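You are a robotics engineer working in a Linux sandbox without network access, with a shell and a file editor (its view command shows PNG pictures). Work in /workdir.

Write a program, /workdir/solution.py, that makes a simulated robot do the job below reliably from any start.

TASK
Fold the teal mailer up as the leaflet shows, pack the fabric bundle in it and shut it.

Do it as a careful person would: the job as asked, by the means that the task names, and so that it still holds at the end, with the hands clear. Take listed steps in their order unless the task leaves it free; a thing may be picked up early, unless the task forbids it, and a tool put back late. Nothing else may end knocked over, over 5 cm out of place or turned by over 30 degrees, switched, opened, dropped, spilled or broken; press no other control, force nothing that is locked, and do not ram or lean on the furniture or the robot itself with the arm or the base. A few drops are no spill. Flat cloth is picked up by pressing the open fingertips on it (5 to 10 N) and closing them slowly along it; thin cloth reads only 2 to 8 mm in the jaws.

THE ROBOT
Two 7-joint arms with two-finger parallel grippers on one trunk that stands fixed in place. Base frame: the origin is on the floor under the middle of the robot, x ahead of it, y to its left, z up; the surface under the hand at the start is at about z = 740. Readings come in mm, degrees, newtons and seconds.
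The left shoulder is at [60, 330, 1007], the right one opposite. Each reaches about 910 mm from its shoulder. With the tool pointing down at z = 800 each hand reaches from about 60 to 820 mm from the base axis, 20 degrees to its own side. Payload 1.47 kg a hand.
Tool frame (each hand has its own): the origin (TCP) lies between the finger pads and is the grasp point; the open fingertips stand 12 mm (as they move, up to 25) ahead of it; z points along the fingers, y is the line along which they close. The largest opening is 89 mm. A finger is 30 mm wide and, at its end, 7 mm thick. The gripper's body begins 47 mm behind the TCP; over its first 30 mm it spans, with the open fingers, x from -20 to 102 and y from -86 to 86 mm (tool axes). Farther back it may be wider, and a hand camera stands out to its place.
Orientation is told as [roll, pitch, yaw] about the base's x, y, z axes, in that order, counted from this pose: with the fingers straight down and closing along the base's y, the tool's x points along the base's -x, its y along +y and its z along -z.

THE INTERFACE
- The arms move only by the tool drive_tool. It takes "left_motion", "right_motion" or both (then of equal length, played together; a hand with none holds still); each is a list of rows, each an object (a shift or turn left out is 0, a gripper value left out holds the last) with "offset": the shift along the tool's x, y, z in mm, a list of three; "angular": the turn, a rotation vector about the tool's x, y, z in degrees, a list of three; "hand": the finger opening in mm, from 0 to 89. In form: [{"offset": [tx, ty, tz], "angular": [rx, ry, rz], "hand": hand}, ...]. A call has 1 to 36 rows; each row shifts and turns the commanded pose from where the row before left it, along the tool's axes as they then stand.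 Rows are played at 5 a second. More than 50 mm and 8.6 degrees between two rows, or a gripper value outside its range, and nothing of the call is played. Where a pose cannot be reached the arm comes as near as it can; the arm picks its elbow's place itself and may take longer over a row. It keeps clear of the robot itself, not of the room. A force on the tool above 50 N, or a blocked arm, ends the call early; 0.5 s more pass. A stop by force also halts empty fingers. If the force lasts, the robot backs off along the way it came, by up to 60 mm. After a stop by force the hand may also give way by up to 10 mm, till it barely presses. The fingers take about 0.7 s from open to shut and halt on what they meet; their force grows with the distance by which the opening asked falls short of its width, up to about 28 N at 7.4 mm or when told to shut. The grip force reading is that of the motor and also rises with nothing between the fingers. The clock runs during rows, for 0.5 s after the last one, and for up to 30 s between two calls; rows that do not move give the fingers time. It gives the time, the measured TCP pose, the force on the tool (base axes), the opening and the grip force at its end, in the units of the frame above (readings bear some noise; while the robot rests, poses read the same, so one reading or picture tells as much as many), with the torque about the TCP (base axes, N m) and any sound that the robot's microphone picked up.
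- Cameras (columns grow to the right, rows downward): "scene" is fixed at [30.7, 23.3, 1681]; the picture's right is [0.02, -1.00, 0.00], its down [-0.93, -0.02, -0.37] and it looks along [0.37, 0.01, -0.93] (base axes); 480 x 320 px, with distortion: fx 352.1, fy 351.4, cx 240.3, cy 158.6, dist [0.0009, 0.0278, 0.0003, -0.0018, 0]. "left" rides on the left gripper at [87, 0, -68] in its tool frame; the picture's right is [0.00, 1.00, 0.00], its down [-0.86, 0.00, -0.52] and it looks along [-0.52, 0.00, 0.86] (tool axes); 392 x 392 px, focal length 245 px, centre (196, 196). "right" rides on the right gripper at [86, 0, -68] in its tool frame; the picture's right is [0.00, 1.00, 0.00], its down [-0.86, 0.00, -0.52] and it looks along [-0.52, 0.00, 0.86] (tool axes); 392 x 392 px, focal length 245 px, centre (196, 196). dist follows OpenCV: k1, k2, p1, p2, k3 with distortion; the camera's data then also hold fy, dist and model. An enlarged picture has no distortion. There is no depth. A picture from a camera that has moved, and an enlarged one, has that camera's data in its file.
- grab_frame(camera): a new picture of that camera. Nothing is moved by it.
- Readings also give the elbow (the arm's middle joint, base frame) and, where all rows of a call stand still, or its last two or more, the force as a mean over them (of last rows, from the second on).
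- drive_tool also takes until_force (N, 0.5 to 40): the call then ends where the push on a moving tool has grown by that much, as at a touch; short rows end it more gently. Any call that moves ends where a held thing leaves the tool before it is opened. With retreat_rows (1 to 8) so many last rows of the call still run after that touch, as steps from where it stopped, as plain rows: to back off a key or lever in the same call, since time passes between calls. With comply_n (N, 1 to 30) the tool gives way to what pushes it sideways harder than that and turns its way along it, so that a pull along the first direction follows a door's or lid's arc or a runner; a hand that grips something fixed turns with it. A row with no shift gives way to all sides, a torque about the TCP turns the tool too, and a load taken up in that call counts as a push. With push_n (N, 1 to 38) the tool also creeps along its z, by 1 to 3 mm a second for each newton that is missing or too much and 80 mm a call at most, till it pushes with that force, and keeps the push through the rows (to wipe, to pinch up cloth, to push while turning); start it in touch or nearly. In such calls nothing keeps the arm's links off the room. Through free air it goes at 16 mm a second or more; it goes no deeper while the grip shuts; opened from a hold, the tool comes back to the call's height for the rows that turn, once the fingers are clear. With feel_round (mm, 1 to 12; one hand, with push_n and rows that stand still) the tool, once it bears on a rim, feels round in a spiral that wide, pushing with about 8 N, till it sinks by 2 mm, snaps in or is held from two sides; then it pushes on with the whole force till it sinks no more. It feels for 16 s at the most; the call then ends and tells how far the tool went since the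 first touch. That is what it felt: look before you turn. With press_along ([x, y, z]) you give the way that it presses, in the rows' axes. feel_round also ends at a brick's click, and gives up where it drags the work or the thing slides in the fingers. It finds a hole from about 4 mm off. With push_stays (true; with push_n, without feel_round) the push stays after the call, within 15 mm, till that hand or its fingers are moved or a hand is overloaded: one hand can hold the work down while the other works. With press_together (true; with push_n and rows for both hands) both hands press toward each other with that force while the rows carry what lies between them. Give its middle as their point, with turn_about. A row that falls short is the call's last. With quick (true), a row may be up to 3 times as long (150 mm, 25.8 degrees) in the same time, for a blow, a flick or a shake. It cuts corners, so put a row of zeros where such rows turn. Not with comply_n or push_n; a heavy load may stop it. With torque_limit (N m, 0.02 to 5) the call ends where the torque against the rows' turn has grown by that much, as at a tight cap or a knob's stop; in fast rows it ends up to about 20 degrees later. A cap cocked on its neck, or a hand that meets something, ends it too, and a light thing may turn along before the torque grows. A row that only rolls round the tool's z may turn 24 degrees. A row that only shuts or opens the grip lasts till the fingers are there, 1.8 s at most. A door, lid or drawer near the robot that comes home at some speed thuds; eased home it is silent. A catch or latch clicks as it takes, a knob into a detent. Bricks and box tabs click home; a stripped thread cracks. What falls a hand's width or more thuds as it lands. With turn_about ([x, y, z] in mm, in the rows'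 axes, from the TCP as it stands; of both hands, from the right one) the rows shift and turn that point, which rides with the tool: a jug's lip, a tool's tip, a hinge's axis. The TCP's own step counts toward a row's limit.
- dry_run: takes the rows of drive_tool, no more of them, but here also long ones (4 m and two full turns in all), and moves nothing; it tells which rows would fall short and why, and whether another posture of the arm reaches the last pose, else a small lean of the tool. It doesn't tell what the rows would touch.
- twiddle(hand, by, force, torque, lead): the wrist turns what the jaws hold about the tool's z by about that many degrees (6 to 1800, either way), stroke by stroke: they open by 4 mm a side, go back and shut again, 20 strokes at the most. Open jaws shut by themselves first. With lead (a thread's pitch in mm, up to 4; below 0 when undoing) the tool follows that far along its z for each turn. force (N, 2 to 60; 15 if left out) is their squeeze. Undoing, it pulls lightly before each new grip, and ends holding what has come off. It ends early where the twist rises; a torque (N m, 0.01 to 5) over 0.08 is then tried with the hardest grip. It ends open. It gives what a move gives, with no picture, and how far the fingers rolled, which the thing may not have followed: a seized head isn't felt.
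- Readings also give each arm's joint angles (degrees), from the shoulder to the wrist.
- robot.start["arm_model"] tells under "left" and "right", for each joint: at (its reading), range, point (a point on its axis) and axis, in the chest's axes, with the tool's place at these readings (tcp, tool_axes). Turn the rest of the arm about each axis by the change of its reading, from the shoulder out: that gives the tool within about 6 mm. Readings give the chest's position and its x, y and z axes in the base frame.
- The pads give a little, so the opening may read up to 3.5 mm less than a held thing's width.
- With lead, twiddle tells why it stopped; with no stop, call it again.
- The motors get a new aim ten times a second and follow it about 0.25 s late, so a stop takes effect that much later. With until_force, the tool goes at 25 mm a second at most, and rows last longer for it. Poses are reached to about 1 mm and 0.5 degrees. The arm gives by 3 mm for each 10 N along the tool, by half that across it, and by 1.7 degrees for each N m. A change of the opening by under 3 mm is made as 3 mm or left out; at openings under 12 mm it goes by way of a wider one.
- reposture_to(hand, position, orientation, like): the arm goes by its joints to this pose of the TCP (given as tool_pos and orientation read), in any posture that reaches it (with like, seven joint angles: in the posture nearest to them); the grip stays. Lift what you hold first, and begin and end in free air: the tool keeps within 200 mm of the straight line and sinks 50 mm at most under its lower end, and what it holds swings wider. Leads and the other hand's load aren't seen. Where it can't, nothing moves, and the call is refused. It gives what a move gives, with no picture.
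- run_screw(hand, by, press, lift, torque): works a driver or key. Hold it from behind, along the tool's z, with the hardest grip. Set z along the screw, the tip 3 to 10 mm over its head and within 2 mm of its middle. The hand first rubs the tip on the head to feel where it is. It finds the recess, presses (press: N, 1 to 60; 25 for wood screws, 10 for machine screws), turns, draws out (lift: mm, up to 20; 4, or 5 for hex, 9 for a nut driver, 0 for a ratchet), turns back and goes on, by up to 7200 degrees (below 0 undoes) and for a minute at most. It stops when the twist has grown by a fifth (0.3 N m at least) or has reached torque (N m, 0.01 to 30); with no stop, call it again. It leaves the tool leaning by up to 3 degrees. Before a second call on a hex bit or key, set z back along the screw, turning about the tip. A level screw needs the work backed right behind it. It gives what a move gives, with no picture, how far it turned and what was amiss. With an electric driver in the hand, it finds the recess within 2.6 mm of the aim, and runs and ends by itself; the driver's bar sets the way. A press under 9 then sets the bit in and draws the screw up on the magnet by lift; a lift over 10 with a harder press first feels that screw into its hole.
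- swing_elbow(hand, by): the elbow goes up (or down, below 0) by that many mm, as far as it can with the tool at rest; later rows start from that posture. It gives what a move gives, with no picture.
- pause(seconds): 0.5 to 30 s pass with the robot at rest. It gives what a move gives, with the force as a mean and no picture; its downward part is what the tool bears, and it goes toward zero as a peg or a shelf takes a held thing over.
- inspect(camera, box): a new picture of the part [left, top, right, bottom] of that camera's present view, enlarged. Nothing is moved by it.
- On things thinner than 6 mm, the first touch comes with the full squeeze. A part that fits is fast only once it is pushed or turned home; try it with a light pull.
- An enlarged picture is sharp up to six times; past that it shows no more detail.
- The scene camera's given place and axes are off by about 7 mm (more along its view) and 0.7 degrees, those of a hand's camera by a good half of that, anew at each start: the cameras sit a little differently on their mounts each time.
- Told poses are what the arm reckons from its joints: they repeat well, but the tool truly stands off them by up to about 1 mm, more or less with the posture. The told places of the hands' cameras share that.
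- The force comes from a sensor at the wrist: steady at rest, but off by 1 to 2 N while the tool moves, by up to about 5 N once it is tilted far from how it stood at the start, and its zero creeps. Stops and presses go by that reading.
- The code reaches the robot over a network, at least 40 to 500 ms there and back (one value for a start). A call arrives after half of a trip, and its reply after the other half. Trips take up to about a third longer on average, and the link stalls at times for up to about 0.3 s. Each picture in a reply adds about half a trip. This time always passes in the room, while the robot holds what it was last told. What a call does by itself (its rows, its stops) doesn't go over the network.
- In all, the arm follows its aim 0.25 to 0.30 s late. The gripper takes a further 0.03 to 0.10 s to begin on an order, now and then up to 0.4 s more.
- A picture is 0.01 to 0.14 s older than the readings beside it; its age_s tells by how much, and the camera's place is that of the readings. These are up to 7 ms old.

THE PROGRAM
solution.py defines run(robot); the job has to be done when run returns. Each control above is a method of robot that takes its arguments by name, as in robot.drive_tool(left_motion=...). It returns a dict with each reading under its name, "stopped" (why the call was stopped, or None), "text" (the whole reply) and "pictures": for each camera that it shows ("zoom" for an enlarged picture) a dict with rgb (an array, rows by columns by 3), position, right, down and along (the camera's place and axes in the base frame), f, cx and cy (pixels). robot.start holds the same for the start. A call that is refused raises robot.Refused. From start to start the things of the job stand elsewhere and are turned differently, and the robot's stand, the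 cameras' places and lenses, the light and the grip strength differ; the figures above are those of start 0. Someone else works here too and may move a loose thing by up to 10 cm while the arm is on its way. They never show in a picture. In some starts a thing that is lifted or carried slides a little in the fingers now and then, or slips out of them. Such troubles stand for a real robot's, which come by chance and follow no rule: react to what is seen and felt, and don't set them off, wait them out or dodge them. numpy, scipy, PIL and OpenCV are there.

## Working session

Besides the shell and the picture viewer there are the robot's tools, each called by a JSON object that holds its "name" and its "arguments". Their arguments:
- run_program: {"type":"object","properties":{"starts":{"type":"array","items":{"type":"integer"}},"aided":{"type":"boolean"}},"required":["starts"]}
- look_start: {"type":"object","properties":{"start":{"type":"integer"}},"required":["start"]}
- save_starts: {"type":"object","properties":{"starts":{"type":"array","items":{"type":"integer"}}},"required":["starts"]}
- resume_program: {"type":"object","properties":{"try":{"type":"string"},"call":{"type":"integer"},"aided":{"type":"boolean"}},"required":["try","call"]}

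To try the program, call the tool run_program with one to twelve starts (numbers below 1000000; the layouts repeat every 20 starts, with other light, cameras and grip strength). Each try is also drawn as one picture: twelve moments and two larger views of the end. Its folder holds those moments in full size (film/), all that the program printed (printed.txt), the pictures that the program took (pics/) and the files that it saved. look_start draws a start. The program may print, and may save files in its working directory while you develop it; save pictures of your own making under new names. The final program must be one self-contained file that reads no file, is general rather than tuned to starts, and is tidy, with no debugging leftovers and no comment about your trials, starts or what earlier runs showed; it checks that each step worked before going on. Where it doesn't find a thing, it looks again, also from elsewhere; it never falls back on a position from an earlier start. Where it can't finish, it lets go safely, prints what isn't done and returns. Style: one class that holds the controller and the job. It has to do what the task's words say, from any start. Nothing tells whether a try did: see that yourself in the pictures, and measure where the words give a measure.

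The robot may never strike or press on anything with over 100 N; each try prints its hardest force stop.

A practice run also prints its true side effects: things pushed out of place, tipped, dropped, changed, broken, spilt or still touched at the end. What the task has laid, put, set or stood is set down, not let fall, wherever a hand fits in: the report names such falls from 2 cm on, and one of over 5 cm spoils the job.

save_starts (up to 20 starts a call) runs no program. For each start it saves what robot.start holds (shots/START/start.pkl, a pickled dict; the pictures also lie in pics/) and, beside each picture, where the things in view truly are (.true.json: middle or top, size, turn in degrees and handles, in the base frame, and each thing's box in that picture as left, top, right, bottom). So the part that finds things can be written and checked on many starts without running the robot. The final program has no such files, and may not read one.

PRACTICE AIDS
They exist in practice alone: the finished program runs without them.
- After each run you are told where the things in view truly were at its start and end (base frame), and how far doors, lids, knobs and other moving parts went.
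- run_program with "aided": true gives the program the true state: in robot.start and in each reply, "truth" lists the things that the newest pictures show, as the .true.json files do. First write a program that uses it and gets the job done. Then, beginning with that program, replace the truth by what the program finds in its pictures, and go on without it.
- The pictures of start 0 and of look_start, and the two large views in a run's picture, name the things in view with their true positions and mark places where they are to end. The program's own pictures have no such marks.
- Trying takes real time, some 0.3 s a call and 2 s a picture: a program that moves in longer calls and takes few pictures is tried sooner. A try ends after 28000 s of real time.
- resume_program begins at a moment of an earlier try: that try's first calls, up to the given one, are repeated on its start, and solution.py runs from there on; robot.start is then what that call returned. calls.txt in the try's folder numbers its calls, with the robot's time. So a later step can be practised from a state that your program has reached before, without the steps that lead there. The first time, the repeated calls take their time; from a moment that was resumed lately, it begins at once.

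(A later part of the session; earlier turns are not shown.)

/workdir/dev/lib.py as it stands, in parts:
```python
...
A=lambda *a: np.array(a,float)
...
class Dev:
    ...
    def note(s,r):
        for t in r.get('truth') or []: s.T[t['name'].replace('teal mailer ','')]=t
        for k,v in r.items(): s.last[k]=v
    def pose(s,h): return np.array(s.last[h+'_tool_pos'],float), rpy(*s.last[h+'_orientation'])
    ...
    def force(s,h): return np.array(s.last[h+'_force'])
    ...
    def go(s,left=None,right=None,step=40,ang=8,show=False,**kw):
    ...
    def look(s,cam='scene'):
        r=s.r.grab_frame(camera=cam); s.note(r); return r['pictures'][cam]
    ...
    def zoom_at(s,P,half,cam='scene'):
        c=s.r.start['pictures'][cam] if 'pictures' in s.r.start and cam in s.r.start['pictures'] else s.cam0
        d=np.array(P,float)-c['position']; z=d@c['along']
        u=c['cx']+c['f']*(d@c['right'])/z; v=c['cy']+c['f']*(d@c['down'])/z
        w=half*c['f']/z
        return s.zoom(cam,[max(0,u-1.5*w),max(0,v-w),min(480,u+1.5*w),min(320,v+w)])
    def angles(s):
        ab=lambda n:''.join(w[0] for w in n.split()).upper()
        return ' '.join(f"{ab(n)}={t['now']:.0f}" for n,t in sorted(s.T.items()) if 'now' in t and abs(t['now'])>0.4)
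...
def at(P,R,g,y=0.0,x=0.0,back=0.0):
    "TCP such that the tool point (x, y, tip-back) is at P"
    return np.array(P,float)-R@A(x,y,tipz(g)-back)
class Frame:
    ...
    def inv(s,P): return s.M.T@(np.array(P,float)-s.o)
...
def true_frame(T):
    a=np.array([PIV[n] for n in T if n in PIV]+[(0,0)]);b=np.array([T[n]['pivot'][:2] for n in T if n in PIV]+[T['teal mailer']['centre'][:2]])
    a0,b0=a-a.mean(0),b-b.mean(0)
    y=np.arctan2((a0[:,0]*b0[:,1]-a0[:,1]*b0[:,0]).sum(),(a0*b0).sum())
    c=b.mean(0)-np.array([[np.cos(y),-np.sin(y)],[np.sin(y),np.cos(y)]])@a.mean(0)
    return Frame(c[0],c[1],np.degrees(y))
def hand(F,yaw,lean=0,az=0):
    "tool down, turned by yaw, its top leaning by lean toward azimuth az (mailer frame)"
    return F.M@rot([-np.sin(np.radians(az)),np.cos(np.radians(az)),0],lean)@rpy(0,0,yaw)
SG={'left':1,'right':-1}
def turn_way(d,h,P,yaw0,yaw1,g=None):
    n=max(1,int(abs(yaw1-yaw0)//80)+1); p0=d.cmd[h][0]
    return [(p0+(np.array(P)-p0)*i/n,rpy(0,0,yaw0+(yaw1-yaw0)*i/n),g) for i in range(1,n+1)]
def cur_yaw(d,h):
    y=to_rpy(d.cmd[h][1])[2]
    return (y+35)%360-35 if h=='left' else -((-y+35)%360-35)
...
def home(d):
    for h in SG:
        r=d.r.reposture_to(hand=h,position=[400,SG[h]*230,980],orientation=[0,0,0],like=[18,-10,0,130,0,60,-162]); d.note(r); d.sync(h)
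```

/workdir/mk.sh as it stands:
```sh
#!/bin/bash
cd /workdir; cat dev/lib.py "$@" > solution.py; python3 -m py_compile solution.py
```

{"name": "run_program", "arguments": {"starts": [14], "aided": true}}

```text
start 14: the program ran to its end; ended at 61 s after 30 calls; force stops 1, the hardest at 50 N; side effects: club box is still touched; picture: runs/016_start14/film.png
truly, at the start (base frame, mm): teal mailer middle [391.0, 93.0, 741.0], turned -93.0 degrees; fabric bundle middle [498.0, -133.0, 755.0], turned 166.0 degrees; teal mailer inside top [395.0, 93.0, 743.0], turned -93.0 degrees; teal mailer left back ear middle [474.0, 212.0, 741.0], turned to 0.0 degrees (shut 90.0, open 0.0); teal mailer left wall top middle [400.0, 247.0, 741.0], turned to 0.0 degrees (shut 90.0, open 0.0); teal mailer left outer wall middle [398.0, 220.0, 741.0], turned to 0.0 degrees (shut 90.0, open 0.0); teal mailer left inner wall middle [401.0, 273.0, 741.0], turned to 0.0 degrees (shut 90.0, open 0.0); teal mailer left lid wing middle [552.0, 194.0, 741.0], turned to 0.0 degrees (shut 90.0, open 0.0); teal mailer back wall middle [469.0, 89.0, 741.0], turned to -0.0 degrees (shut 90.0, open 0.0); teal mailer left front ear middle [322.0, 220.0, 741.0], turned to -0.0 degrees (shut 90.0, open 0.0); teal mailer lid middle [545.0, 85.0, 741.0], turned to -0.0 degrees (shut 90.0, open 0.0); teal mailer tuck flap middle [617.0, 81.0, 741.0], turned to -0.0 degrees (shut 90.0, open 0.0); teal mailer front wall middle [314.0, 97.0, 741.0], turned to 0.0 degrees (shut 90.0, open 0.0); teal mailer right inner wall middle [382.0, -87.0, 741.0], turned to 0.0 degrees (shut 90.0, open 0.0); teal mailer right wall top middle [383.0, -60.0, 741.0], turned to 0.0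 degrees (shut 90.0, open 0.0); teal mailer right outer wall middle [385.0, -34.0, 741.0], turned to 0.0 degrees (shut 90.0, open 0.0)
truly, at the end (base frame, mm): teal mailer middle [400.0, 72.0, 741.0], turned -94.0 degrees; fabric bundle middle [498.0, -133.0, 755.0], turned 166.0 degrees; teal mailer inside top [404.0, 72.0, 743.0], turned -94.0 degrees; teal mailer back wall middle [477.0, 67.0, 742.0], turned to 0.0 degrees (shut 90.0, open 0.0); teal mailer front wall middle [322.0, 77.0, 742.0], turned to 0.2 degrees (shut 90.0, open 0.0); teal mailer lid middle [553.0, 61.0, 742.0], turned to -0.0 degrees (shut 90.0, open 0.0); teal mailer left outer wall middle [408.0, 199.0, 742.0], turned to 0.4 degrees (shut 90.0, open 0.0); teal mailer left back ear middle [484.0, 190.0, 742.0], turned to 0.5 degrees (shut 90.0, open 0.0); teal mailer right outer wall middle [391.0, -55.0, 742.0], turned to 0.1 degrees (shut 90.0, open 0.0); teal mailer right back ear middle [467.0, -56.0, 742.0], turned to 0.1 degrees (shut 90.0, open 0.0); teal mailer left wall top middle [410.0, 225.0, 742.0], turned to -0.0 degrees (shut 90.0, open 0.0); teal mailer left front ear middle [332.0, 200.0, 742.0], turned to 0.0 degrees (shut 90.0, open 0.0); teal mailer right wall top middle [389.0, -81.0, 742.0], turned to -0.0 degrees (shut 90.0, open 0.0); teal mailer left lid wing middle [562.0, 170.0, 742.0], turned to 0.0 degrees (shut 90.0, open 0.0); teal mailer right front ear middle [315.0, -46.0, 742.0], turned to 0.0 degrees (shut 90.0, open 0.0); teal mailer right lid wing middle [547.0, -47.0, 742.0], turned to 0.2 degrees (shut 90.0, open 0.0)
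truly, parts that move: teal mailer left back ear turns from 90 (shut) to 0 (open) degrees: 0 at the start, 0 to 0.5 on the way, 0.5 at the end; teal mailer left wall top turns from 90 (shut) to 0 (open) degrees: 0 at the start, 0 to 0 on the way, -0 at the end; teal mailer left outer wall turns from 90 (shut) to 0 (open) degrees: 0 at the start, 0 to 0.4 on the way, 0.4 at the end; teal mailer left inner wall turns from 90 (shut) to 0 (open) degrees: 0 at the start, 0 to 0 on the way, -0 at the end; teal mailer left lid wing turns from 90 (shut) to 0 (open) degrees: 0 at the start, 0 to 0 on the way, 0 at the end; teal mailer back wall turns from 90 (shut) to 0 (open) degrees: -0 at the start, -0 to 0.1 on the way, 0 at the end; teal mailer left front ear turns from 90 (shut) to 0 (open) degrees: -0 at the start, -0 to -0 on the way, 0 at the end; teal mailer lid turns from 90 (shut) to 0 (open) degrees: -0 at the start, -0 to -0 on the way, -0 at the end
60 0 -2 2 60 F [-1.5 -1.9  8. ] [10.  57.6 23.5] moved [ 1.7 18.1  0. ] -1.3
STOP stopped in row 1 (left hand): the held thing left the tool; the commanded pose is now the measured one
60 0 -2 24 -60 F [-0.7  3.8 10.8] [  9.6 -59.6  23.2] moved [  1.8 -24.1   0. ] 1.0
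60 0 1 6 60 F [ 0.2 -2.4  5.2] [10.4 59.7 23.6] moved [ 1.3 16.4  0. ] -1.1
0 0 -1 6 -60 F [-0.6  5.2 11.2] [ 10.8 -59.5  27.1] moved [  2.3 -26.9   0. ] 1.2
60 15 0 6 60 F [-0.3 -1.7  9.3] [ 1.8 60.  26.9] moved [ 1.2 22.2  0. ] -1.2
60 35 0 6 -60 F [0.6 2.5 6. ] [ 11.1 -58.9  28.5] moved [  1.2 -20.9   0. ] 0.3
STOP stopped in row 4 (left hand): the force on the tool passed its limit at 50 N (the readings are from after the stop); the commanded pose is now the measured one
hold t 50.2 L [429.1  74.5 764.1] F[-0.7  0.8  3.3] g58.8 R [ 400.1 -230.   980.1] F[-0.2  0.2  0. ] g88.9 | [399.0, 72.0, 741.0] -94.0 0 LBE=0
!! right hand out of reach, approached as far as the arm can: row 8 (row 8: the arm would meet the other arm; short by 25.0 mm and 0.0 degrees)
!! right hand out of reach, approached as far as the arm can: row 4 (row 4: the arm would meet the other arm; short by 3.0 mm and 0.0 degrees)
edge [30.9 -1.  24.1] F[-0.3  0.1  3. ] [-97.6 -54.7 158.5] F[-0.2 -0.1  0.2]
edge [30.9 -1.  24.1] F[-0.4  0.2  3. ] [-97.6 -54.7 158.5] F[-0.2 -0.3  0. ] [400.0, 72.0] LBE=0
!! right hand out of reach, approached as far as the arm can: row 1 (row 1: the arm would meet the other arm; short by 4.0 mm and 0.0 degrees)
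20 [30.9 -1.  24.1] F[-0.3  0.1  2.9] [-97.6 -54.7 158.5] F[-0.2 -0.3  0.1] [400.0, 72.0] LBE=0
!! right hand out of reach, approached as far as the arm can: row 1 (row 1: the arm would meet the other arm; short by 3.0 mm and 0.0 degrees)
45 [30.9 -1.  24.1] F[-0.2  0.1  3.1] [-97.6 -54.7 158.5] F[-0.1 -0.3 -0.3] [400.0, 72.0] LBE=0
```

```bash
cd /workdir; cat >> dev/lib.py <<'E'
def wait(n=2): return (None,None,None,n)
def hold(d,h,P,R,g,force=18,x=0):
    "press the fingertips on P till the force is there"
    d.go(**{h:[(at(P+[0,0,30],R,g,x=x),R,g),(at(P+[0,0,3],R,g,x=x),None,None,3),(at(P-[0,0,3],R,g,x=x),None,None,3),wait()]})
    for i in range(4):
        f=d.force(h)
        if f[2]>force-2.5: break
        d.go(**{h:[(d.cmd[h][0]+A(0,0,-min(4,(force-f[2])/3.)),None,None,2),wait()]})
def cage(d,F,G):
    k=1 if F.yaw>G.yaw else -1
    def pose(F,h,out,z):
        s=SG[h]; R=hand(F,180); return at(F.p(s*k*(69.5+out),s*(159.5+out),z),R,0),R
    d.go(**{h:turn_way(d,h,pose(F,h,12,100)[0],cur_yaw(d,h),F.yaw+180*SG[h],0)+[pose(F,h,12,12)] for h in SG})
    d.go(**{h:[pose(F,h,12,.5)+(None,3),pose(F,h,0,.5)+(None,4)] for h in SG})
    n=int(max(np.linalg.norm(F.o-G.o)/10,abs(F.yaw-G.yaw)/3))+2
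    Fs=[Frame(*(F.o+(G.o-F.o)*i/n)[:2],F.yaw+(G.yaw-F.yaw)*i/n) for i in range(1,n+1)]
    d.go(**{h:[pose(f,h,0,.5) for f in Fs]+[wait()] for h in SG}); print('cage',d.force('left'),d.force('right'))
    d.go(**{h:[pose(G,h,8,1)+(None,2),pose(G,h,8,150)] for h in SG})
    d.look(); T=true_frame(d.T); print('caged',T.o-G.o,round(T.yaw-G.yaw,2)); return T
E
cat > dev/e10.py <<'E'
def run(robot):
    d=Dev(robot); F=true_frame(d.T); home(d); pad=F.o[1]>88
    F=cage(d,F,Frame(345,75 if pad else 20,10))
    F=cage(d,F,Frame(335,75 if pad else 20,0))
    front(d,F,pad)
def front(d,F,pad):
    gh=60; Rh=hand(F,180,22,20)
    if pad: g=30; Rp=hand(F,-90,9,180); o=dict(y=-g/2); v=-28
    else: g=60; Rp=hand(F,0); o=dict(x=-15); v=0
    d.go(left=[(F.p(30,20,120),Rh,gh)],right=turn_way(d,'right',F.p(-120,-120,120),cur_yaw(d,'right'),-90 if pad else 0,g))
    hold(d,'left',F.p(35,v+10,3),Rh,gh,18,x=15)
    def st(tag,pic=True):
        if pic: d.zoom_at(F.p(-30,0,20),130)
        print(tag,*[f"{F.inv(d.last[h+'_tool_pos'])} F{d.force(h)}" for h in SG],*((d.T['teal mailer']['centre'][:2],d.angles()) if pic else ()))
    st('hold',0)
    L=47; pre=7
    P=lambda r,z: at(F.p(-54-r,v,z),Rp,g,**o)
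    d.go(right=[(P(L+8,30),Rp,g),(P(L+8,8),None)])
    d.go(right=[(P(L+6,-.3),None,None,2),(P(L-pre/2,-.3),None,None,3),wait()],step=4); st('edge',0)
    d.go(right=[(P(L-pre,-.3),None,None,2),wait()],step=4); st('edge')
    def arc(a):
        c,s=np.cos(np.radians(a)),np.sin(np.radians(a))
        p=pre*min(1,(80-a)/45)
        return P((L-p)*c,(L-p)*s-.3-(0 if a<65 else (a-60)*.5))
    d.go(right=[(arc(a),None) for a in range(5,11,5)]+[wait()]); st('10')
    d.go(right=[(arc(a),None) for a in range(15,21,5)]+[wait()]); st('20')
    d.go(right=[(arc(a),None) for a in range(25,46,5)]+[wait()]); st('45')
E
./mk.sh dev/e10.py
```

```text
(no output)
```

{"name": "run_program", "arguments": {"starts": [14,15], "aided": true}}

```text
start 14: the program ran to its end; ended at 55 s after 27 calls; force stops 0; side effects: club box is still touched; club box front is still touched; picture: runs/017_start14/film.png
truly, at the start (base frame, mm): teal mailer middle [391.0, 93.0, 741.0], turned -93.0 degrees; fabric bundle middle [498.0, -133.0, 755.0], turned 166.0 degrees; teal mailer inside top [395.0, 93.0, 743.0], turned -93.0 degrees; teal mailer left back ear middle [474.0, 212.0, 741.0], turned to 0.0 degrees (shut 90.0, open 0.0); teal mailer left wall top middle [400.0, 247.0, 741.0], turned to 0.0 degrees (shut 90.0, open 0.0); teal mailer left outer wall middle [398.0, 220.0, 741.0], turned to 0.0 degrees (shut 90.0, open 0.0); teal mailer left inner wall middle [401.0, 273.0, 741.0], turned to 0.0 degrees (shut 90.0, open 0.0); teal mailer left lid wing middle [552.0, 194.0, 741.0], turned to 0.0 degrees (shut 90.0, open 0.0); teal mailer back wall middle [469.0, 89.0, 741.0], turned to -0.0 degrees (shut 90.0, open 0.0); teal mailer left front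 ear middle [322.0, 220.0, 741.0], turned to -0.0 degrees (shut 90.0, open 0.0); teal mailer lid middle [545.0, 85.0, 741.0], turned to -0.0 degrees (shut 90.0, open 0.0); teal mailer tuck flap middle [617.0, 81.0, 741.0], turned to -0.0 degrees (shut 90.0, open 0.0); teal mailer front wall middle [314.0, 97.0, 741.0], turned to 0.0 degrees (shut 90.0, open 0.0); teal mailer right inner wall middle [382.0, -87.0, 741.0], turned to 0.0 degrees (shut 90.0, open 0.0); teal mailer right wall top middle [383.0, -60.0, 741.0], turned to 0.0 degrees (shut 90.0, open 0.0); teal mailer right outer wall middle [385.0, -34.0, 741.0], turned to 0.0 degrees (shut 90.0, open 0.0)
truly, at the end (base frame, mm): teal mailer middle [355.0, 76.0, 748.0], turned -93.0 degrees; fabric bundle middle [502.0, -121.0, 766.0], turned 178.0 degrees; teal mailer inside top [359.0, 76.0, 749.0], turned -93.0 degrees; teal mailer front wall middle [279.0, 79.0, 760.0], turned to 7.6 degrees (shut 90.0, open 0.0); teal mailer back wall middle [432.0, 72.0, 741.0], turned to 6.9 degrees (shut 90.0, open 0.0); teal mailer right front ear middle [274.0, -44.0, 760.0], turned to 0.0 degrees (shut 90.0, open 0.0); teal mailer lid middle [508.0, 69.0, 742.0], turned to 0.0 degrees (shut 90.0, open 0.0); teal mailer right outer wall middle [349.0, -51.0, 748.0], turned to 0.8 degrees (shut 90.0, open 0.0); teal mailer right back ear middle [425.0, -51.0, 742.0], turned to 0.2 degrees (shut 90.0, open 0.0); teal mailer left outer wall middle [361.0, 203.0, 748.0], turned to 0.7 degrees (shut 90.0, open 0.0); teal mailer left back ear middle [436.0, 195.0, 742.0], turned to 0.0 degrees (shut 90.0, open 0.0); teal mailer right wall top middle [348.0, -78.0, 749.0], turned to 0.0 degrees (shut 90.0, open 0.0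); teal mailer right lid wing middle [504.0, -40.0, 742.0], turned to 0.0 degrees (shut 90.0, open 0.0); teal mailer left wall top middle [362.0, 230.0, 749.0], turned to -0.0 degrees (shut 90.0, open 0.0); teal mailer left lid wing middle [515.0, 177.0, 742.0], turned to 0.0 degrees (shut 90.0, open 0.0); teal mailer right inner wall middle [347.0, -104.0, 749.0], turned to 0.1 degrees (shut 90.0, open 0.0)
truly, parts that move: teal mailer left back ear turns from 90 (shut) to 0 (open) degrees: 0 at the start, 0 to 0 on the way, 0 at the end; teal mailer left wall top turns from 90 (shut) to 0 (open) degrees: 0 at the start, 0 to 0 on the way, -0 at the end; teal mailer left outer wall turns from 90 (shut) to 0 (open) degrees: 0 at the start, 0 to 0.7 on the way, 0.7 at the end; teal mailer left inner wall turns from 90 (shut) to 0 (open) degrees: 0 at the start, 0 to 0 on the way, -0 at the end; teal mailer left lid wing turns from 90 (shut) to 0 (open) degrees: 0 at the start, 0 to 0 on the way, 0 at the end; teal mailer back wall turns from 90 (shut) to 0 (open) degrees: -0 at the start, -0.1 to 6.9 on the way, 6.9 at the end; teal mailer left front ear turns from 90 (shut) to 0 (open) degrees: -0 at the start, -0.1 to 0.2 on the way, 0.2 at the end; teal mailer lid turns from 90 (shut) to 0 (open) degrees: -0 at the start, -0.1 to 0.1 on the way, 0 at the end
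cage [ 0.  -0.1 -0.2] [ 0.7 -0.6  2.5]
caged [38. 15.  0.] -12.18
cage [2.2 0.2 4.5] [0.3 0.  0.2]
caged [16.4 10.1  0. ] -3.24
hold [ 29.8 -14.   22.7] F[-3.3  4.3 15.8] [-120.4 -121.1  118.9] F[-0.2 -0.1  0.2]
edge [ 30.8 -15.2  22.6] F[-0.8  2.  13.8] [-91.5 -28.5  27.3] F[-7.5 -1.5  7. ]
edge [ 32.3 -15.5  22.4] F[ 1.2  1.  12.7] [-89.2 -28.2  27.1] F[-8.7 -0.5  7.1] [349.0, 77.0] 
10 [ 33.  -15.8  22.6] F[ 2.5  0.3 11.8] [-86.8 -29.5  30.5] F[-6.5  0.3 -1.1] [351.0, 76.0] FW=3
20 [ 33.5 -15.9  22.9] F[ 3.2  0.2 12.3] [-86.2 -29.5  37. ] F[-7.4 -0.2 -1.1] [352.0, 76.0] BW=2 FW=4
45 [ 36.3 -15.6  23.9] F[ 6.9 -0.2 11.6] [-80.7 -29.5  52.1] F[-12.    0.1  -0.4] [355.0, 76.0] BW=7 FW=8 LOW=1 ROW=1

start 15: the program ran to its end; ended at 54 s after 24 calls; force stops 0; side effects: club box is still touched; picture: runs/017_start15/film.png
truly, at the start (base frame, mm): teal mailer middle [398.0, 80.0, 741.0], turned -92.0 degrees; fabric bundle middle [529.0, -235.0, 755.0], turned 160.0 degrees; teal mailer inside top [402.0, 80.0, 743.0], turned -92.0 degrees; teal mailer left outer wall middle [402.0, 207.0, 741.0], turned to 0.0 degrees (shut 90.0, open 0.0); teal mailer left back ear middle [478.0, 201.0, 741.0], turned to 0.0 degrees (shut 90.0, open 0.0); teal mailer left wall top middle [403.0, 234.0, 741.0], turned to 0.0 degrees (shut 90.0, open 0.0); teal mailer left inner wall middle [403.0, 260.0, 741.0], turned to 0.0 degrees (shut 90.0, open 0.0); teal mailer left front ear middle [325.0, 206.0, 741.0], turned to -0.0 degrees (shut 90.0, open 0.0); teal mailer back wall middle [475.0, 78.0, 741.0], turned to -0.0 degrees (shut 90.0, open 0.0); teal mailer right inner wall middle [392.0, -100.0, 741.0], turned to 0.0 degrees (shut 90.0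, open 0.0); teal mailer left lid wing middle [556.0, 184.0, 741.0], turned to 0.0 degrees (shut 90.0, open 0.0); teal mailer right wall top middle [393.0, -74.0, 741.0], turned to 0.0 degrees (shut 90.0, open 0.0); teal mailer front wall middle [320.0, 83.0, 741.0], turned to 0.0 degrees (shut 90.0, open 0.0); teal mailer right back ear middle [470.0, -45.0, 741.0], turned to 0.0 degrees (shut 90.0, open 0.0); teal mailer right outer wall middle [394.0, -47.0, 741.0], turned to 0.0 degrees (shut 90.0, open 0.0); teal mailer lid middle [551.0, 75.0, 741.0], turned to -0.0 degrees (shut 90.0, open 0.0)
truly, at the end (base frame, mm): teal mailer middle [362.0, 9.0, 741.0], turned -84.0 degrees; fabric bundle middle [529.0, -235.0, 755.0], turned 160.0 degrees; teal mailer inside top [366.0, 9.0, 743.0], turned -84.0 degrees; teal mailer front wall middle [285.0, 0.0, 742.0], turned to 1.3 degrees (shut 90.0, open 0.0); teal mailer back wall middle [439.0, 18.0, 742.0], turned to 0.0 degrees (shut 90.0, open 0.0); teal mailer left outer wall middle [347.0, 135.0, 742.0], turned to 0.1 degrees (shut 90.0, open 0.0); teal mailer left back ear middle [424.0, 140.0, 742.0], turned to 0.1 degrees (shut 90.0, open 0.0); teal mailer left front ear middle [272.0, 123.0, 742.0], turned to 0.0 degrees (shut 90.0, open 0.0); teal mailer left wall top middle [344.0, 162.0, 742.0], turned to 0.1 degrees (shut 90.0, open 0.0); teal mailer lid middle [514.0, 26.0, 742.0], turned to 0.1 degrees (shut 90.0, open 0.0); teal mailer right front ear middle [300.0, -122.0, 742.0], turned to 0.1 degrees (shut 90.0, open 0.0); teal mailer right outer wall middle [376.0, -117.0, 742.0], turned to 0.1 degrees (shut 90.0, open 0.0); teal mailer left inner wall middle [341.0, 188.0, 742.0], turned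 to -0.0 degrees (shut 90.0, open 0.0); teal mailer right back ear middle [451.0, -105.0, 742.0], turned to 0.0 degrees (shut 90.0, open 0.0); teal mailer left lid wing middle [504.0, 134.0, 742.0], turned to 0.0 degrees (shut 90.0, open 0.0); teal mailer right wall top middle [379.0, -144.0, 742.0], turned to -0.1 degrees (shut 90.0, open 0.0)
truly, parts that move: teal mailer left outer wall turns from 90 (shut) to 0 (open) degrees: 0 at the start, 0 to 0.1 on the way, 0.1 at the end; teal mailer left back ear turns from 90 (shut) to 0 (open) degrees: 0 at the start, 0 to 0.1 on the way, 0.1 at the end; teal mailer left wall top turns from 90 (shut) to 0 (open) degrees: 0 at the start, 0 to 0.1 on the way, 0.1 at the end; teal mailer left inner wall turns from 90 (shut) to 0 (open) degrees: 0 at the start, 0 to 0 on the way, -0 at the end; teal mailer left front ear turns from 90 (shut) to 0 (open) degrees: -0 at the start, -0.1 to -0 on the way, 0 at the end; teal mailer back wall turns from 90 (shut) to 0 (open) degrees: -0 at the start, -0 to 0.9 on the way, 0 at the end; teal mailer right inner wall turns from 90 (shut) to 0 (open) degrees: 0 at the start, 0 to 0.1 on the way, 0.1 at the end; teal mailer left lid wing turns from 90 (shut) to 0 (open) degrees: 0 at the start, 0 to 0 on the way, 0 at the end
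cage [1.4 3.5 7.7] [1.2 0.7 3.8]
caged [25.6 23.3  0. ] -4.89
cage [0.2 0.7 0.1] [ 1.  -0.1  4. ]
caged [16.6 -1.3  0. ] 6.46
hold [28.1 13.9 29.5] F[-3.9  4.7 21. ] [-120.2 -120.2  118.8] F[-0.1  0.1  0. ]
edge [29.4 13.9 26.1] F[1.8 1.4 4.1] [-114.    -0.6   20.8] F[-5.5 -2.   4.4]
edge [28.9 13.8 25.8] F[1.4 0.6 3.4] [-110.6   -0.3   20.8] F[-5.  -1.1  4.1] [358.0, 10.0] 
10 [28.9 13.8 25.7] F[1.7 0.7 3. ] [-108.5   -1.3   25.6] F[-2.7 -0.5 -1.1] [360.0, 10.0] BW=1 FW=1
20 [28.8 13.1 25.9] F[1.4 0.4 3.2] [-105.2   -0.7   33.5] F[0.1 0.2 0.1] [362.0, 9.0] FW=1
45 [28.7 13.  25.9] F[1.2 0.4 3.3] [-97.4  -0.5  48.5] F[ 0.4  0.2 -0.2] [362.0, 9.0] FW=1
```

View /workdir/runs/017_start15/film.png

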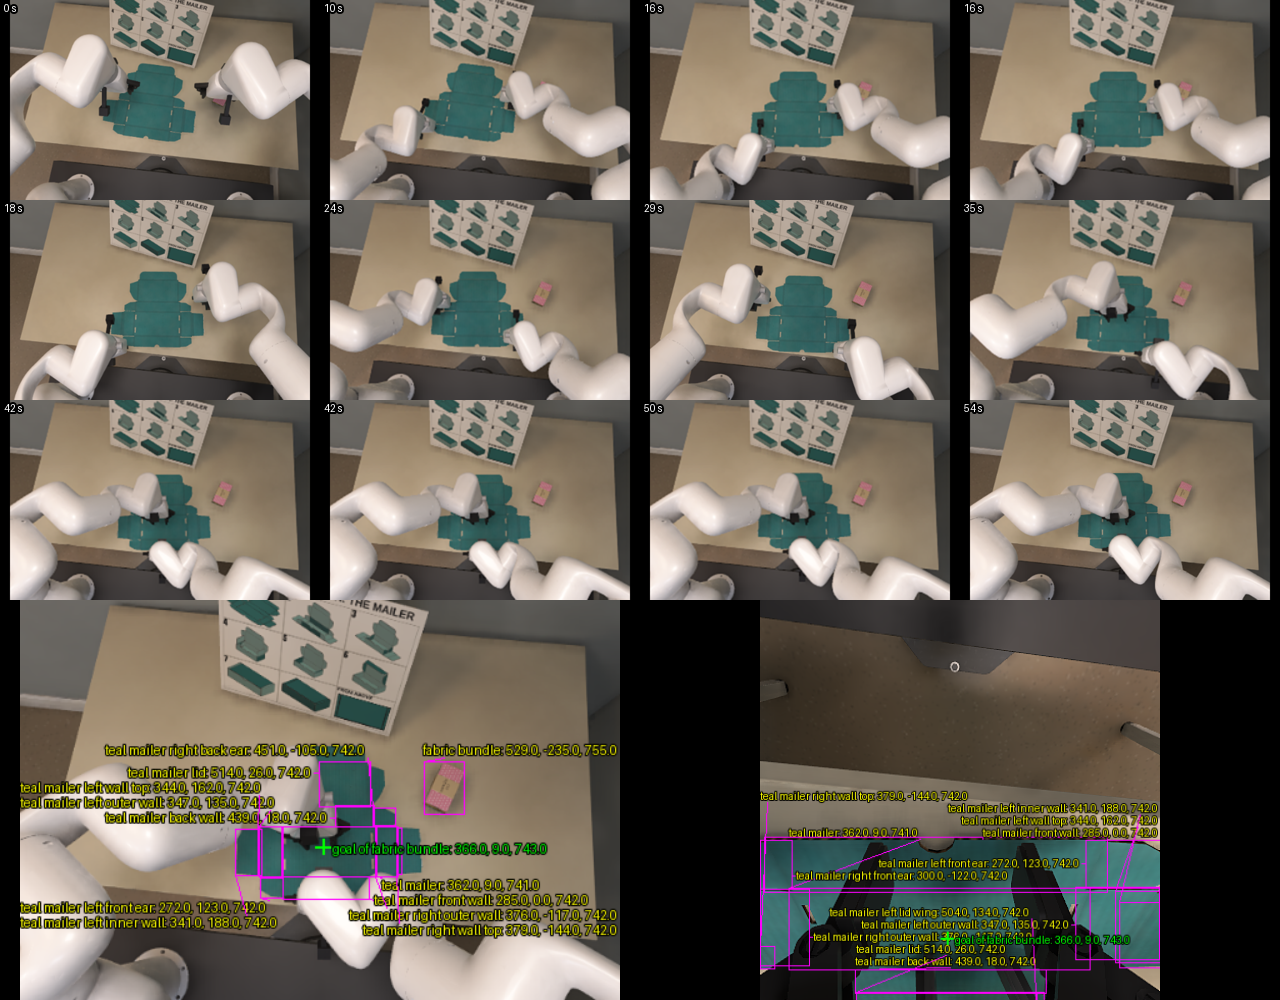

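```bash
cd /workdir; cut -c1-260 runs/017_start15/calls.txt | head -12; ls runs/017_start15/film
```

```text
1 1.3 s reposture_to
2 3.7 s reposture_to
3 10.1 s drive_tool
4 12.5 s drive_tool
5 15.7 s drive_tool
6 17.9 s drive_tool
7 18.4 s grab_frame
8 21.4 s drive_tool
9 23.7 s drive_tool
10 26.2 s drive_tool
11 28.5 s drive_tool
12 29.0 s grab_frame
00_0s.png
01_10s.png
02_16s.png
03_16s.png
04_18s.png
05_24s.png
06_29s.png
07_35s.png
08_42s.png
09_42s.png
10_50s.png
11_54s.png
```

```bash
cd /workdir; python3 - <<'E'
s=open('dev/lib.py').read()
a=s.index('def cage(')
s=s[:a]+'''def cage(d,F,G):
    k=1 if F.yaw>G.yaw else -1; g=40
    def pose(F,h,out,z):
        s=SG[h]; R=hand(F,180,7,90*s); return at(F.p(s*k*(70+out),s*(153+out),z),R,g,y=-s*g/2),R
    d.go(**{h:turn_way(d,h,pose(F,h,12,100)[0],cur_yaw(d,h),F.yaw+180*SG[h],g)+[pose(F,h,12,12)] for h in SG})
    d.go(**{h:[pose(F,h,12,0)+(None,3),pose(F,h,0,0)+(None,4)] for h in SG})
    n=int(max(np.linalg.norm(F.o-G.o)/10,abs(F.yaw-G.yaw)/3))+2
    Fs=[Frame(*(F.o+(G.o-F.o)*i/n)[:2],F.yaw+(G.yaw-F.yaw)*i/n) for i in range(1,n+1)]
    d.go(**{h:[pose(f,h,0,0) for f in Fs]+[wait()] for h in SG}); print('cage',d.force('left'),d.force('right'))
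    d.go(**{h:[pose(G,h,8,1)+(None,2),pose(G,h,8,150)] for h in SG})
    d.look(); T=true_frame(d.T); print('caged',T.o-G.o,round(T.yaw-G.yaw,2)); return T
'''
open('dev/lib.py','w').write(s)
s=open('dev/e10.py').read()
s=s.replace("pad=F.o[1]>88","pad=True").replace("75 if pad else 20","20").replace("hand(F,180,22,20)","hand(F,180,28,0)").replace("F.p(35,v+10,3)","F.p(5,v+10,3)").replace("hand(F,-90,9,180)","hand(F,-90,11,180)")
s=s.replace("F{d.force(h)}\"","F{d.force(h)} {d.last[h+'_orientation']} g{d.last[h+'_opening']}\"")
open('dev/e10.py','w').write(s)
E
./mk.sh dev/e10.py
```

```text
(no output)
```

{"name": "run_program", "arguments": {"starts": [15], "aided": true}}

```text
start 15: the program ran to its end; ended at 54 s after 26 calls; force stops 0; side effects: club box is still touched; picture: runs/018_start15/film.png
truly, at the start (base frame, mm): teal mailer middle [398.0, 80.0, 741.0], turned -92.0 degrees; fabric bundle middle [529.0, -235.0, 755.0], turned 160.0 degrees; teal mailer inside top [402.0, 80.0, 743.0], turned -92.0 degrees; teal mailer left outer wall middle [402.0, 207.0, 741.0], turned to 0.0 degrees (shut 90.0, open 0.0); teal mailer left back ear middle [478.0, 201.0, 741.0], turned to 0.0 degrees (shut 90.0, open 0.0); teal mailer left wall top middle [403.0, 234.0, 741.0], turned to 0.0 degrees (shut 90.0, open 0.0); teal mailer left inner wall middle [403.0, 260.0, 741.0], turned to 0.0 degrees (shut 90.0, open 0.0); teal mailer left front ear middle [325.0, 206.0, 741.0], turned to -0.0 degrees (shut 90.0, open 0.0); teal mailer back wall middle [475.0, 78.0, 741.0], turned to -0.0 degrees (shut 90.0, open 0.0); teal mailer right inner wall middle [392.0, -100.0, 741.0], turned to 0.0 degrees (shut 90.0, open 0.0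); teal mailer left lid wing middle [556.0, 184.0, 741.0], turned to 0.0 degrees (shut 90.0, open 0.0); teal mailer right wall top middle [393.0, -74.0, 741.0], turned to 0.0 degrees (shut 90.0, open 0.0); teal mailer front wall middle [320.0, 83.0, 741.0], turned to 0.0 degrees (shut 90.0, open 0.0); teal mailer right back ear middle [470.0, -45.0, 741.0], turned to 0.0 degrees (shut 90.0, open 0.0); teal mailer right outer wall middle [394.0, -47.0, 741.0], turned to 0.0 degrees (shut 90.0, open 0.0); teal mailer lid middle [551.0, 75.0, 741.0], turned to -0.0 degrees (shut 90.0, open 0.0)
truly, at the end (base frame, mm): teal mailer middle [340.0, 20.0, 741.0], turned -87.0 degrees; fabric bundle middle [529.0, -235.0, 755.0], turned 160.0 degrees; teal mailer inside top [344.0, 20.0, 743.0], turned -87.0 degrees; teal mailer front wall middle [263.0, 16.0, 741.0], turned to 0.0 degrees (shut 90.0, open 0.0); teal mailer back wall middle [418.0, 24.0, 741.0], turned to 0.0 degrees (shut 90.0, open 0.0); teal mailer right front ear middle [271.0, -107.0, 742.0], turned to 0.2 degrees (shut 90.0, open 0.0); teal mailer right outer wall middle [347.0, -107.0, 742.0], turned to 0.0 degrees (shut 90.0, open 0.0); teal mailer right back ear middle [423.0, -99.0, 742.0], turned to 0.0 degrees (shut 90.0, open 0.0); teal mailer right wall top middle [348.0, -134.0, 742.0], turned to -0.0 degrees (shut 90.0, open 0.0); teal mailer left outer wall middle [333.0, 147.0, 742.0], turned to 0.0 degrees (shut 90.0, open 0.0); teal mailer lid middle [493.0, 28.0, 742.0], turned to -0.0 degrees (shut 90.0, open 0.0); teal mailer left back ear middle [410.0, 147.0, 742.0], turned to 0.3 degrees (shut 90.0, open 0.0); teal mailer left front ear middle [257.0, 139.0, 742.0], turned to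 0.0 degrees (shut 90.0, open 0.0); teal mailer right inner wall middle [350.0, -160.0, 742.0], turned to 0.0 degrees (shut 90.0, open 0.0); teal mailer left wall top middle [332.0, 174.0, 742.0], turned to -0.0 degrees (shut 90.0, open 0.0); teal mailer right lid wing middle [501.0, -80.0, 742.0], turned to 0.0 degrees (shut 90.0, open 0.0)
truly, parts that move: teal mailer left outer wall turns from 90 (shut) to 0 (open) degrees: 0 at the start, 0 to 0 on the way, 0 at the end; teal mailer left back ear turns from 90 (shut) to 0 (open) degrees: 0 at the start, 0 to 0.4 on the way, 0.3 at the end; teal mailer left wall top turns from 90 (shut) to 0 (open) degrees: 0 at the start, 0 to 0 on the way, -0 at the end; teal mailer left inner wall turns from 90 (shut) to 0 (open) degrees: 0 at the start, 0 to 0 on the way, -0 at the end; teal mailer left front ear turns from 90 (shut) to 0 (open) degrees: -0 at the start, -0.1 to -0 on the way, 0 at the end; teal mailer back wall turns from 90 (shut) to 0 (open) degrees: -0 at the start, -0 to -0 on the way, 0 at the end; teal mailer right inner wall turns from 90 (shut) to 0 (open) degrees: 0 at the start, 0 to 0.1 on the way, 0 at the end; teal mailer left lid wing turns from 90 (shut) to 0 (open) degrees: 0 at the start, 0 to 0 on the way, 0 at the end
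cage [2.8 3.  8.9] [0.7 0.1 0.5]
caged [14.6 21.5  0. ] -3.68
cage [0.4 1.  0. ] [-0.3 -1.  -0.1]
caged [7.  2.4 0. ] 5.2
hold [  1.9 -20.2  27.3] F[-3.8  0.7 18.1] [-0.3, -27.8, -175.1] g61.2 [-119.9 -120.   120.6] F[0.  0.1 0.1] [0.0, -0.2, -90.0] g29.6
edge [  2.1 -20.4  27.3] F[-3.4  0.6 17.6] [-0.3, -27.7, -175.0] g61.2 [-90.2 -27.3  29.9] F[-7.1 -1.8 12.2] [10.5, -0.1, -84.5] g30.8
edge [  2.1 -20.4  27.3] F[-3.2  0.8 17.4] [-0.3, -27.7, -175.0] g61.2 [-87.1 -26.8  30. ] F[-8.  -1.7 12.8] [10.4, 0.0, -84.5] g30.8 [340.0, 20.0] 
10 [  2.3 -20.4  27.3] F[-3.3  0.7 17.5] [-0.3, -27.7, -175.0] g61.2 [-83.6 -28.5  34.5] F[ 0.1  0.1 -0.1] [11.1, -0.1, -84.8] g29.6 [340.0, 20.0] 
20 [  2.3 -20.4  27.3] F[-3.3  0.7 17.5] [-0.3, -27.7, -175.0] g61.2 [-82.1 -28.8  41.3] F[ 0.   0.1 -0.3] [11.1, -0.1, -84.8] g29.6 [340.0, 20.0] 
45 [  2.3 -20.4  27.3] F[-3.2  0.5 17.6] [-0.3, -27.7, -175.0] g61.2 [-73.2 -28.4  56.7] F[ 0.3  0.1 -0.2] [11.1, -0.1, -84.8] g29.6 [340.0, 20.0]
```

```bash
cd /workdir; python3 - <<'E'
s=open('dev/lib.py').read()
s=s.replace("""        for t in r.get('truth') or []: s.T[t['name'].replace('teal mailer ','')]=t
""","""        if r.get('pictures') and r.get('truth'): s.T={t['name'].replace('teal mailer ',''):t for t in r['truth']}
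""")
s=s.replace("k=1 if F.yaw>G.yaw else -1; g=40","k=1 if F.yaw>G.yaw else -1; g=60; Z=-1.2").replace("hand(F,180,7,90*s)","hand(F,180,5.5,90*s)")
s=s.replace("pose(F,h,12,0)+(None,3),pose(F,h,0,0)+(None,4)] for h in SG})","pose(F,h,12,Z)+(None,3),pose(F,h,0,Z)+(None,4)] for h in SG}); print('in',*[(A(*d.last[h+'_tool_pos'])-d.cmd[h][0],d.force(h)) for h in SG])")
s=s.replace("[pose(f,h,0,0) for f in Fs]+[wait()] for h in SG}); print('cage',d.force('left'),d.force('right'))","[pose(f,h,0,Z) for f in Fs]+[wait()] for h in SG}); print('cage',*[(A(*d.last[h+'_tool_pos'])-d.cmd[h][0],d.force(h)) for h in SG])")
open('dev/lib.py','w').write(s)
s=open('dev/e10.py').read()
s=s.replace("pad=True","pad=F.o[1]>100").replace("g=30; Rp=hand(F,-90,11,180)","g=70; Rp=hand(F,-90,3.8,180)").replace("    F=cage(d,F,Frame(345,20,10))\n","")
s=s.replace("else: g=60; Rp=hand(F,0); o=dict(x=-15); v=0","else: g=40; Rp=hand(F,0); o=dict(x=-15); v=0").replace("F.p(5,v+10,3)","F.p(15,v+10,3)")
s=s.replace(" {d.last[h+'_orientation']}","")
open('dev/e10.py','w').write(s)
E
./mk.sh dev/e10.py
```

```text
(no output)
```

{"name": "run_program", "arguments": {"starts": [15,11], "aided": true}}

```text
start 15: the program ran to its end; ended at 45 s after 20 calls; force stops 0; side effects: club box is still touched; picture: runs/019_start15/film.png
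truly, at the start (base frame, mm): teal mailer middle [398.0, 80.0, 741.0], turned -92.0 degrees; fabric bundle middle [529.0, -235.0, 755.0], turned 160.0 degrees; teal mailer inside top [402.0, 80.0, 743.0], turned -92.0 degrees; teal mailer left outer wall middle [402.0, 207.0, 741.0], turned to 0.0 degrees (shut 90.0, open 0.0); teal mailer left back ear middle [478.0, 201.0, 741.0], turned to 0.0 degrees (shut 90.0, open 0.0); teal mailer left wall top middle [403.0, 234.0, 741.0], turned to 0.0 degrees (shut 90.0, open 0.0); teal mailer left inner wall middle [403.0, 260.0, 741.0], turned to 0.0 degrees (shut 90.0, open 0.0); teal mailer left front ear middle [325.0, 206.0, 741.0], turned to -0.0 degrees (shut 90.0, open 0.0); teal mailer back wall middle [475.0, 78.0, 741.0], turned to -0.0 degrees (shut 90.0, open 0.0); teal mailer right inner wall middle [392.0, -100.0, 741.0], turned to 0.0 degrees (shut 90.0, open 0.0); teal mailer left lid wing middle [556.0, 184.0, 741.0], turned to 0.0 degrees (shut 90.0, open 0.0); teal mailer right wall top middle [393.0, -74.0, 741.0], turned to 0.0 degrees (shut 90.0, open 0.0); teal mailer front wall middle [320.0, 83.0, 741.0], turned to 0.0 degrees (shut 90.0, open 0.0); teal mailer right back ear middle [470.0, -45.0, 741.0], turned to 0.0 degrees (shut 90.0, open 0.0); teal mailer right outer wall middle [394.0, -47.0, 741.0], turned to 0.0 degrees (shut 90.0, open 0.0); teal mailer lid middle [551.0, 75.0, 741.0], turned to -0.0 degrees (shut 90.0, open 0.0)
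truly, at the end (base frame, mm): teal mailer middle [350.0, 20.0, 741.0], turned -92.0 degrees; fabric bundle middle [529.0, -235.0, 755.0], turned 160.0 degrees; teal mailer inside top [354.0, 20.0, 743.0], turned -92.0 degrees; teal mailer front wall middle [273.0, 24.0, 742.0], turned to 0.5 degrees (shut 90.0, open 0.0); teal mailer back wall middle [427.0, 17.0, 742.0], turned to 0.0 degrees (shut 90.0, open 0.0); teal mailer left outer wall middle [355.0, 147.0, 742.0], turned to 0.5 degrees (shut 90.0, open 0.0); teal mailer left back ear middle [431.0, 141.0, 742.0], turned to 0.3 degrees (shut 90.0, open 0.0); teal mailer left front ear middle [278.0, 147.0, 742.0], turned to 0.1 degrees (shut 90.0, open 0.0); teal mailer right front ear middle [269.0, -100.0, 742.0], turned to 0.0 degrees (shut 90.0, open 0.0); teal mailer right outer wall middle [345.0, -106.0, 742.0], turned to 0.1 degrees (shut 90.0, open 0.0); teal mailer lid middle [503.0, 14.0, 742.0], turned to -0.0 degrees (shut 90.0, open 0.0); teal mailer left wall top middle [356.0, 174.0, 742.0], turned to -0.0 degrees (shut 90.0, open 0.0); teal mailer right back ear middle [421.0, -106.0, 742.0], turned to 0.0 degrees (shut 90.0, open 0.0); teal mailer right wall top middle [344.0, -133.0, 742.0], turned to 0.0 degrees (shut 90.0, open 0.0); teal mailer left inner wall middle [357.0, 201.0, 742.0], turned to -0.0 degrees (shut 90.0, open 0.0); teal mailer left lid wing middle [509.0, 123.0, 742.0], turned to 0.1 degrees (shut 90.0, open 0.0)
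truly, parts that move: teal mailer left outer wall turns from 90 (shut) to 0 (open) degrees: 0 at the start, 0 to 0.5 on the way, 0.5 at the end; teal mailer left back ear turns from 90 (shut) to 0 (open) degrees: 0 at the start, 0 to 0.3 on the way, 0.3 at the end; teal mailer left wall top turns from 90 (shut) to 0 (open) degrees: 0 at the start, 0 to 0 on the way, -0 at the end; teal mailer left inner wall turns from 90 (shut) to 0 (open) degrees: 0 at the start, 0 to 0 on the way, -0 at the end; teal mailer left front ear turns from 90 (shut) to 0 (open) degrees: -0 at the start, -0 to 0.1 on the way, 0.1 at the end; teal mailer back wall turns from 90 (shut) to 0 (open) degrees: -0 at the start, -0 to 0.1 on the way, 0 at the end; teal mailer right inner wall turns from 90 (shut) to 0 (open) degrees: 0 at the start, 0 to 0.1 on the way, 0.1 at the end; teal mailer left lid wing turns from 90 (shut) to 0 (open) degrees: 0 at the start, 0 to 0.1 on the way, 0.1 at the end
in (array([-0.1,  1.1,  1.6]), array([-2.1,  1.7,  4.3])) (array([-0.5,  0.3,  1.7]), array([ 0.1,  0. , -0.3]))
cage (array([-0.5,  1. ,  1.7]), array([1.8, 1.7, 4.3])) (array([-0.1,  0.6,  1.9]), array([ 0.1, -0.2, -0.2]))
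caged [10.4  1.3  0. ] -2.49
hold [10.7 10.  27.9] F[-3.6  2.3 15.6] g61.6 [-120.2 -119.3  122.7] F[-0.1  0.  -0.1] g40.0
edge [12.3  9.4 28. ] F[-2.2  1.3 14.8] g61.2 [-114.7    1.1   26.6] F[-4.1  0.1  0.7] g40.0
edge [14.   9.5 27.9] F[ 0.5  0.6 13.2] g61.2 [-112.3    0.8   26.1] F[-6.5  0.2  1.4] g40.0 [349.0, 21.0] LOW=0
10 [14.5  9.5 27.9] F[ 1.1  0.4 12.8] g61.2 [-107.6    1.2   33.4] F[ 0.3 -0.1 -0.3] g40.0 [350.0, 21.0] FW=0 LOW=0
20 [14.4  9.5 27.9] F[ 0.9  0.6 12.9] g61.2 [-106.8    1.2   40.1] F[-0.3 -0.1  0. ] g40.0 [350.0, 20.0] FW=0 LOW=0
45 [14.4  9.5 27.9] F[ 0.9  0.8 13.1] g61.2 [-98.3   1.1  56.1] F[0.2 0.6 0. ] g40.0 [350.0, 20.0] FW=0 LOW=0

start 11: the program ran to its end; ended at 47 s after 21 calls; force stops 0; side effects: club box is still touched; picture: runs/019_start11/film.png
truly, at the start (base frame, mm): teal mailer middle [336.0, 136.0, 741.0], turned -104.0 degrees; fabric bundle middle [509.0, -288.0, 755.0], turned -32.0 degrees; teal mailer inside top [340.0, 136.0, 743.0], turned -104.0 degrees; leaflet middle [713.0, 170.0, 873.0], turned -81.0 degrees; teal mailer right lid wing middle [460.0, -7.0, 741.0], turned to 0.0 degrees (shut 90.0, open 0.0); teal mailer left lid wing middle [513.0, 204.0, 741.0], turned to 0.0 degrees (shut 90.0, open 0.0); teal mailer right back ear middle [380.0, -2.0, 741.0], turned to 0.0 degrees (shut 90.0, open 0.0); teal mailer left back ear middle [440.0, 237.0, 741.0], turned to 0.0 degrees (shut 90.0, open 0.0); teal mailer left inner wall middle [380.0, 311.0, 741.0], turned to 0.0 degrees (shut 90.0, open 0.0); teal mailer left wall top middle [374.0, 286.0, 741.0], turned to 0.0 degrees (shut 90.0, open 0.0); teal mailer right inner wall middle [292.0, -38.0, 741.0], turned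 to 0.0 degrees (shut 90.0, open 0.0); teal mailer right wall top middle [299.0, -13.0, 741.0], turned to 0.0 degrees (shut 90.0, open 0.0); teal mailer left outer wall middle [367.0, 260.0, 741.0], turned to 0.0 degrees (shut 90.0, open 0.0); teal mailer right outer wall middle [305.0, 13.0, 741.0], turned to 0.0 degrees (shut 90.0, open 0.0); teal mailer lid middle [485.0, 99.0, 741.0], turned to -0.0 degrees (shut 90.0, open 0.0); teal mailer tuck flap middle [555.0, 81.0, 741.0], turned to -0.0 degrees (shut 90.0, open 0.0)
truly, at the end (base frame, mm): teal mailer middle [342.0, 24.0, 741.0], turned -89.0 degrees; fabric bundle middle [509.0, -288.0, 755.0], turned -32.0 degrees; teal mailer inside top [346.0, 24.0, 743.0], turned -89.0 degrees; teal mailer front wall middle [264.0, 22.0, 741.0], turned to 0.0 degrees (shut 90.0, open 0.0); teal mailer back wall middle [419.0, 26.0, 742.0], turned to 0.1 degrees (shut 90.0, open 0.0); teal mailer right front ear middle [268.0, -101.0, 742.0], turned to 0.1 degrees (shut 90.0, open 0.0); teal mailer right outer wall middle [345.0, -103.0, 742.0], turned to 0.2 degrees (shut 90.0, open 0.0); teal mailer right back ear middle [421.0, -97.0, 742.0], turned to 0.2 degrees (shut 90.0, open 0.0); teal mailer right wall top middle [345.0, -130.0, 742.0], turned to -0.0 degrees (shut 90.0, open 0.0); teal mailer lid middle [495.0, 27.0, 742.0], turned to -0.1 degrees (shut 90.0, open 0.0); teal mailer left outer wall middle [339.0, 151.0, 742.0], turned to 0.1 degrees (shut 90.0, open 0.0); teal mailer left front ear middle [263.0, 145.0, 742.0], turned to 0.1 degrees (shut 90.0, open 0.0); teal mailer left back ear middle [415.0, 149.0, 742.0], turned to 0.0 degrees (shut 90.0, open 0.0); teal mailer right inner wall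 middle [346.0, -156.0, 742.0], turned to 0.0 degrees (shut 90.0, open 0.0); teal mailer right lid wing middle [499.0, -81.0, 742.0], turned to 0.0 degrees (shut 90.0, open 0.0); teal mailer left wall top middle [338.0, 178.0, 742.0], turned to 0.1 degrees (shut 90.0, open 0.0)
truly, parts that move: teal mailer right lid wing turns from 90 (shut) to 0 (open) degrees: 0 at the start, 0 to 0 on the way, 0 at the end; teal mailer left lid wing turns from 90 (shut) to 0 (open) degrees: 0 at the start, 0 to 0 on the way, 0 at the end; teal mailer right back ear turns from 90 (shut) to 0 (open) degrees: 0 at the start, 0 to 0.2 on the way, 0.2 at the end; teal mailer left back ear turns from 90 (shut) to 0 (open) degrees: 0 at the start, 0 to 0 on the way, 0 at the end; teal mailer left inner wall turns from 90 (shut) to 0 (open) degrees: 0 at the start, 0 to 0 on the way, 0 at the end; teal mailer left wall top turns from 90 (shut) to 0 (open) degrees: 0 at the start, 0 to 0.1 on the way, 0.1 at the end; teal mailer right inner wall turns from 90 (shut) to 0 (open) degrees: 0 at the start, 0 to 0 on the way, 0 at the end; teal mailer right wall top turns from 90 (shut) to 0 (open) degrees: 0 at the start, 0 to 0 on the way, -0 at the end
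in (array([-0.6, -0.7,  1.5]), array([-1.8,  1.4,  4. ])) (array([0.7, 0.7, 1.2]), array([-0.4, -0.2,  0.6]))
cage (array([-1. , -0.3,  1.6]), array([0.3, 2.9, 4.6])) (array([0.4, 0.1, 0.7]), array([-1.1,  0.1,  2.8]))
caged [2.4 4.9 0. ] 0.91
hold [ 11.2 -19.9  27.3] F[-4.4  2.5 18.5] g62.2 [-119.6 -119.3  119.9] F[-0.4  0.   0. ] g69.9
edge [ 11.6 -20.   27.3] F[-3.7  2.1 18. ] g62.2 [-66.6 -27.6  20.2] F[-6.  -0.5  2.2] g71.0
edge [ 13.9 -20.2  27.2] F[-0.7  1.2 16.4] g62.2 [-63.4 -27.9  20.1] F[-6.7 -1.3  1.2] g71.8 [341.0, 24.0] 
10 [ 14.5 -20.1  27.2] F[-0.1  1.  16.1] g62.2 [-62.3 -28.3  25.8] F[-5.9  0.9 -1.7] g70.7 [341.0, 24.0] FW=7
20 [ 14.7 -20.   27.2] F[ 0.3  1.1 16.1] g62.2 [-57.5 -27.   34.2] F[-0.4 -0.1  0. ] g69.9 [342.0, 24.0] 
45 [ 15.1 -20.5  28. ] F[ 2.  -0.4 16.4] g60.7 [-51.7 -28.9  45.9] F[-3.3  1.8 -7.3] g68.8 [342.0, 24.0]
```

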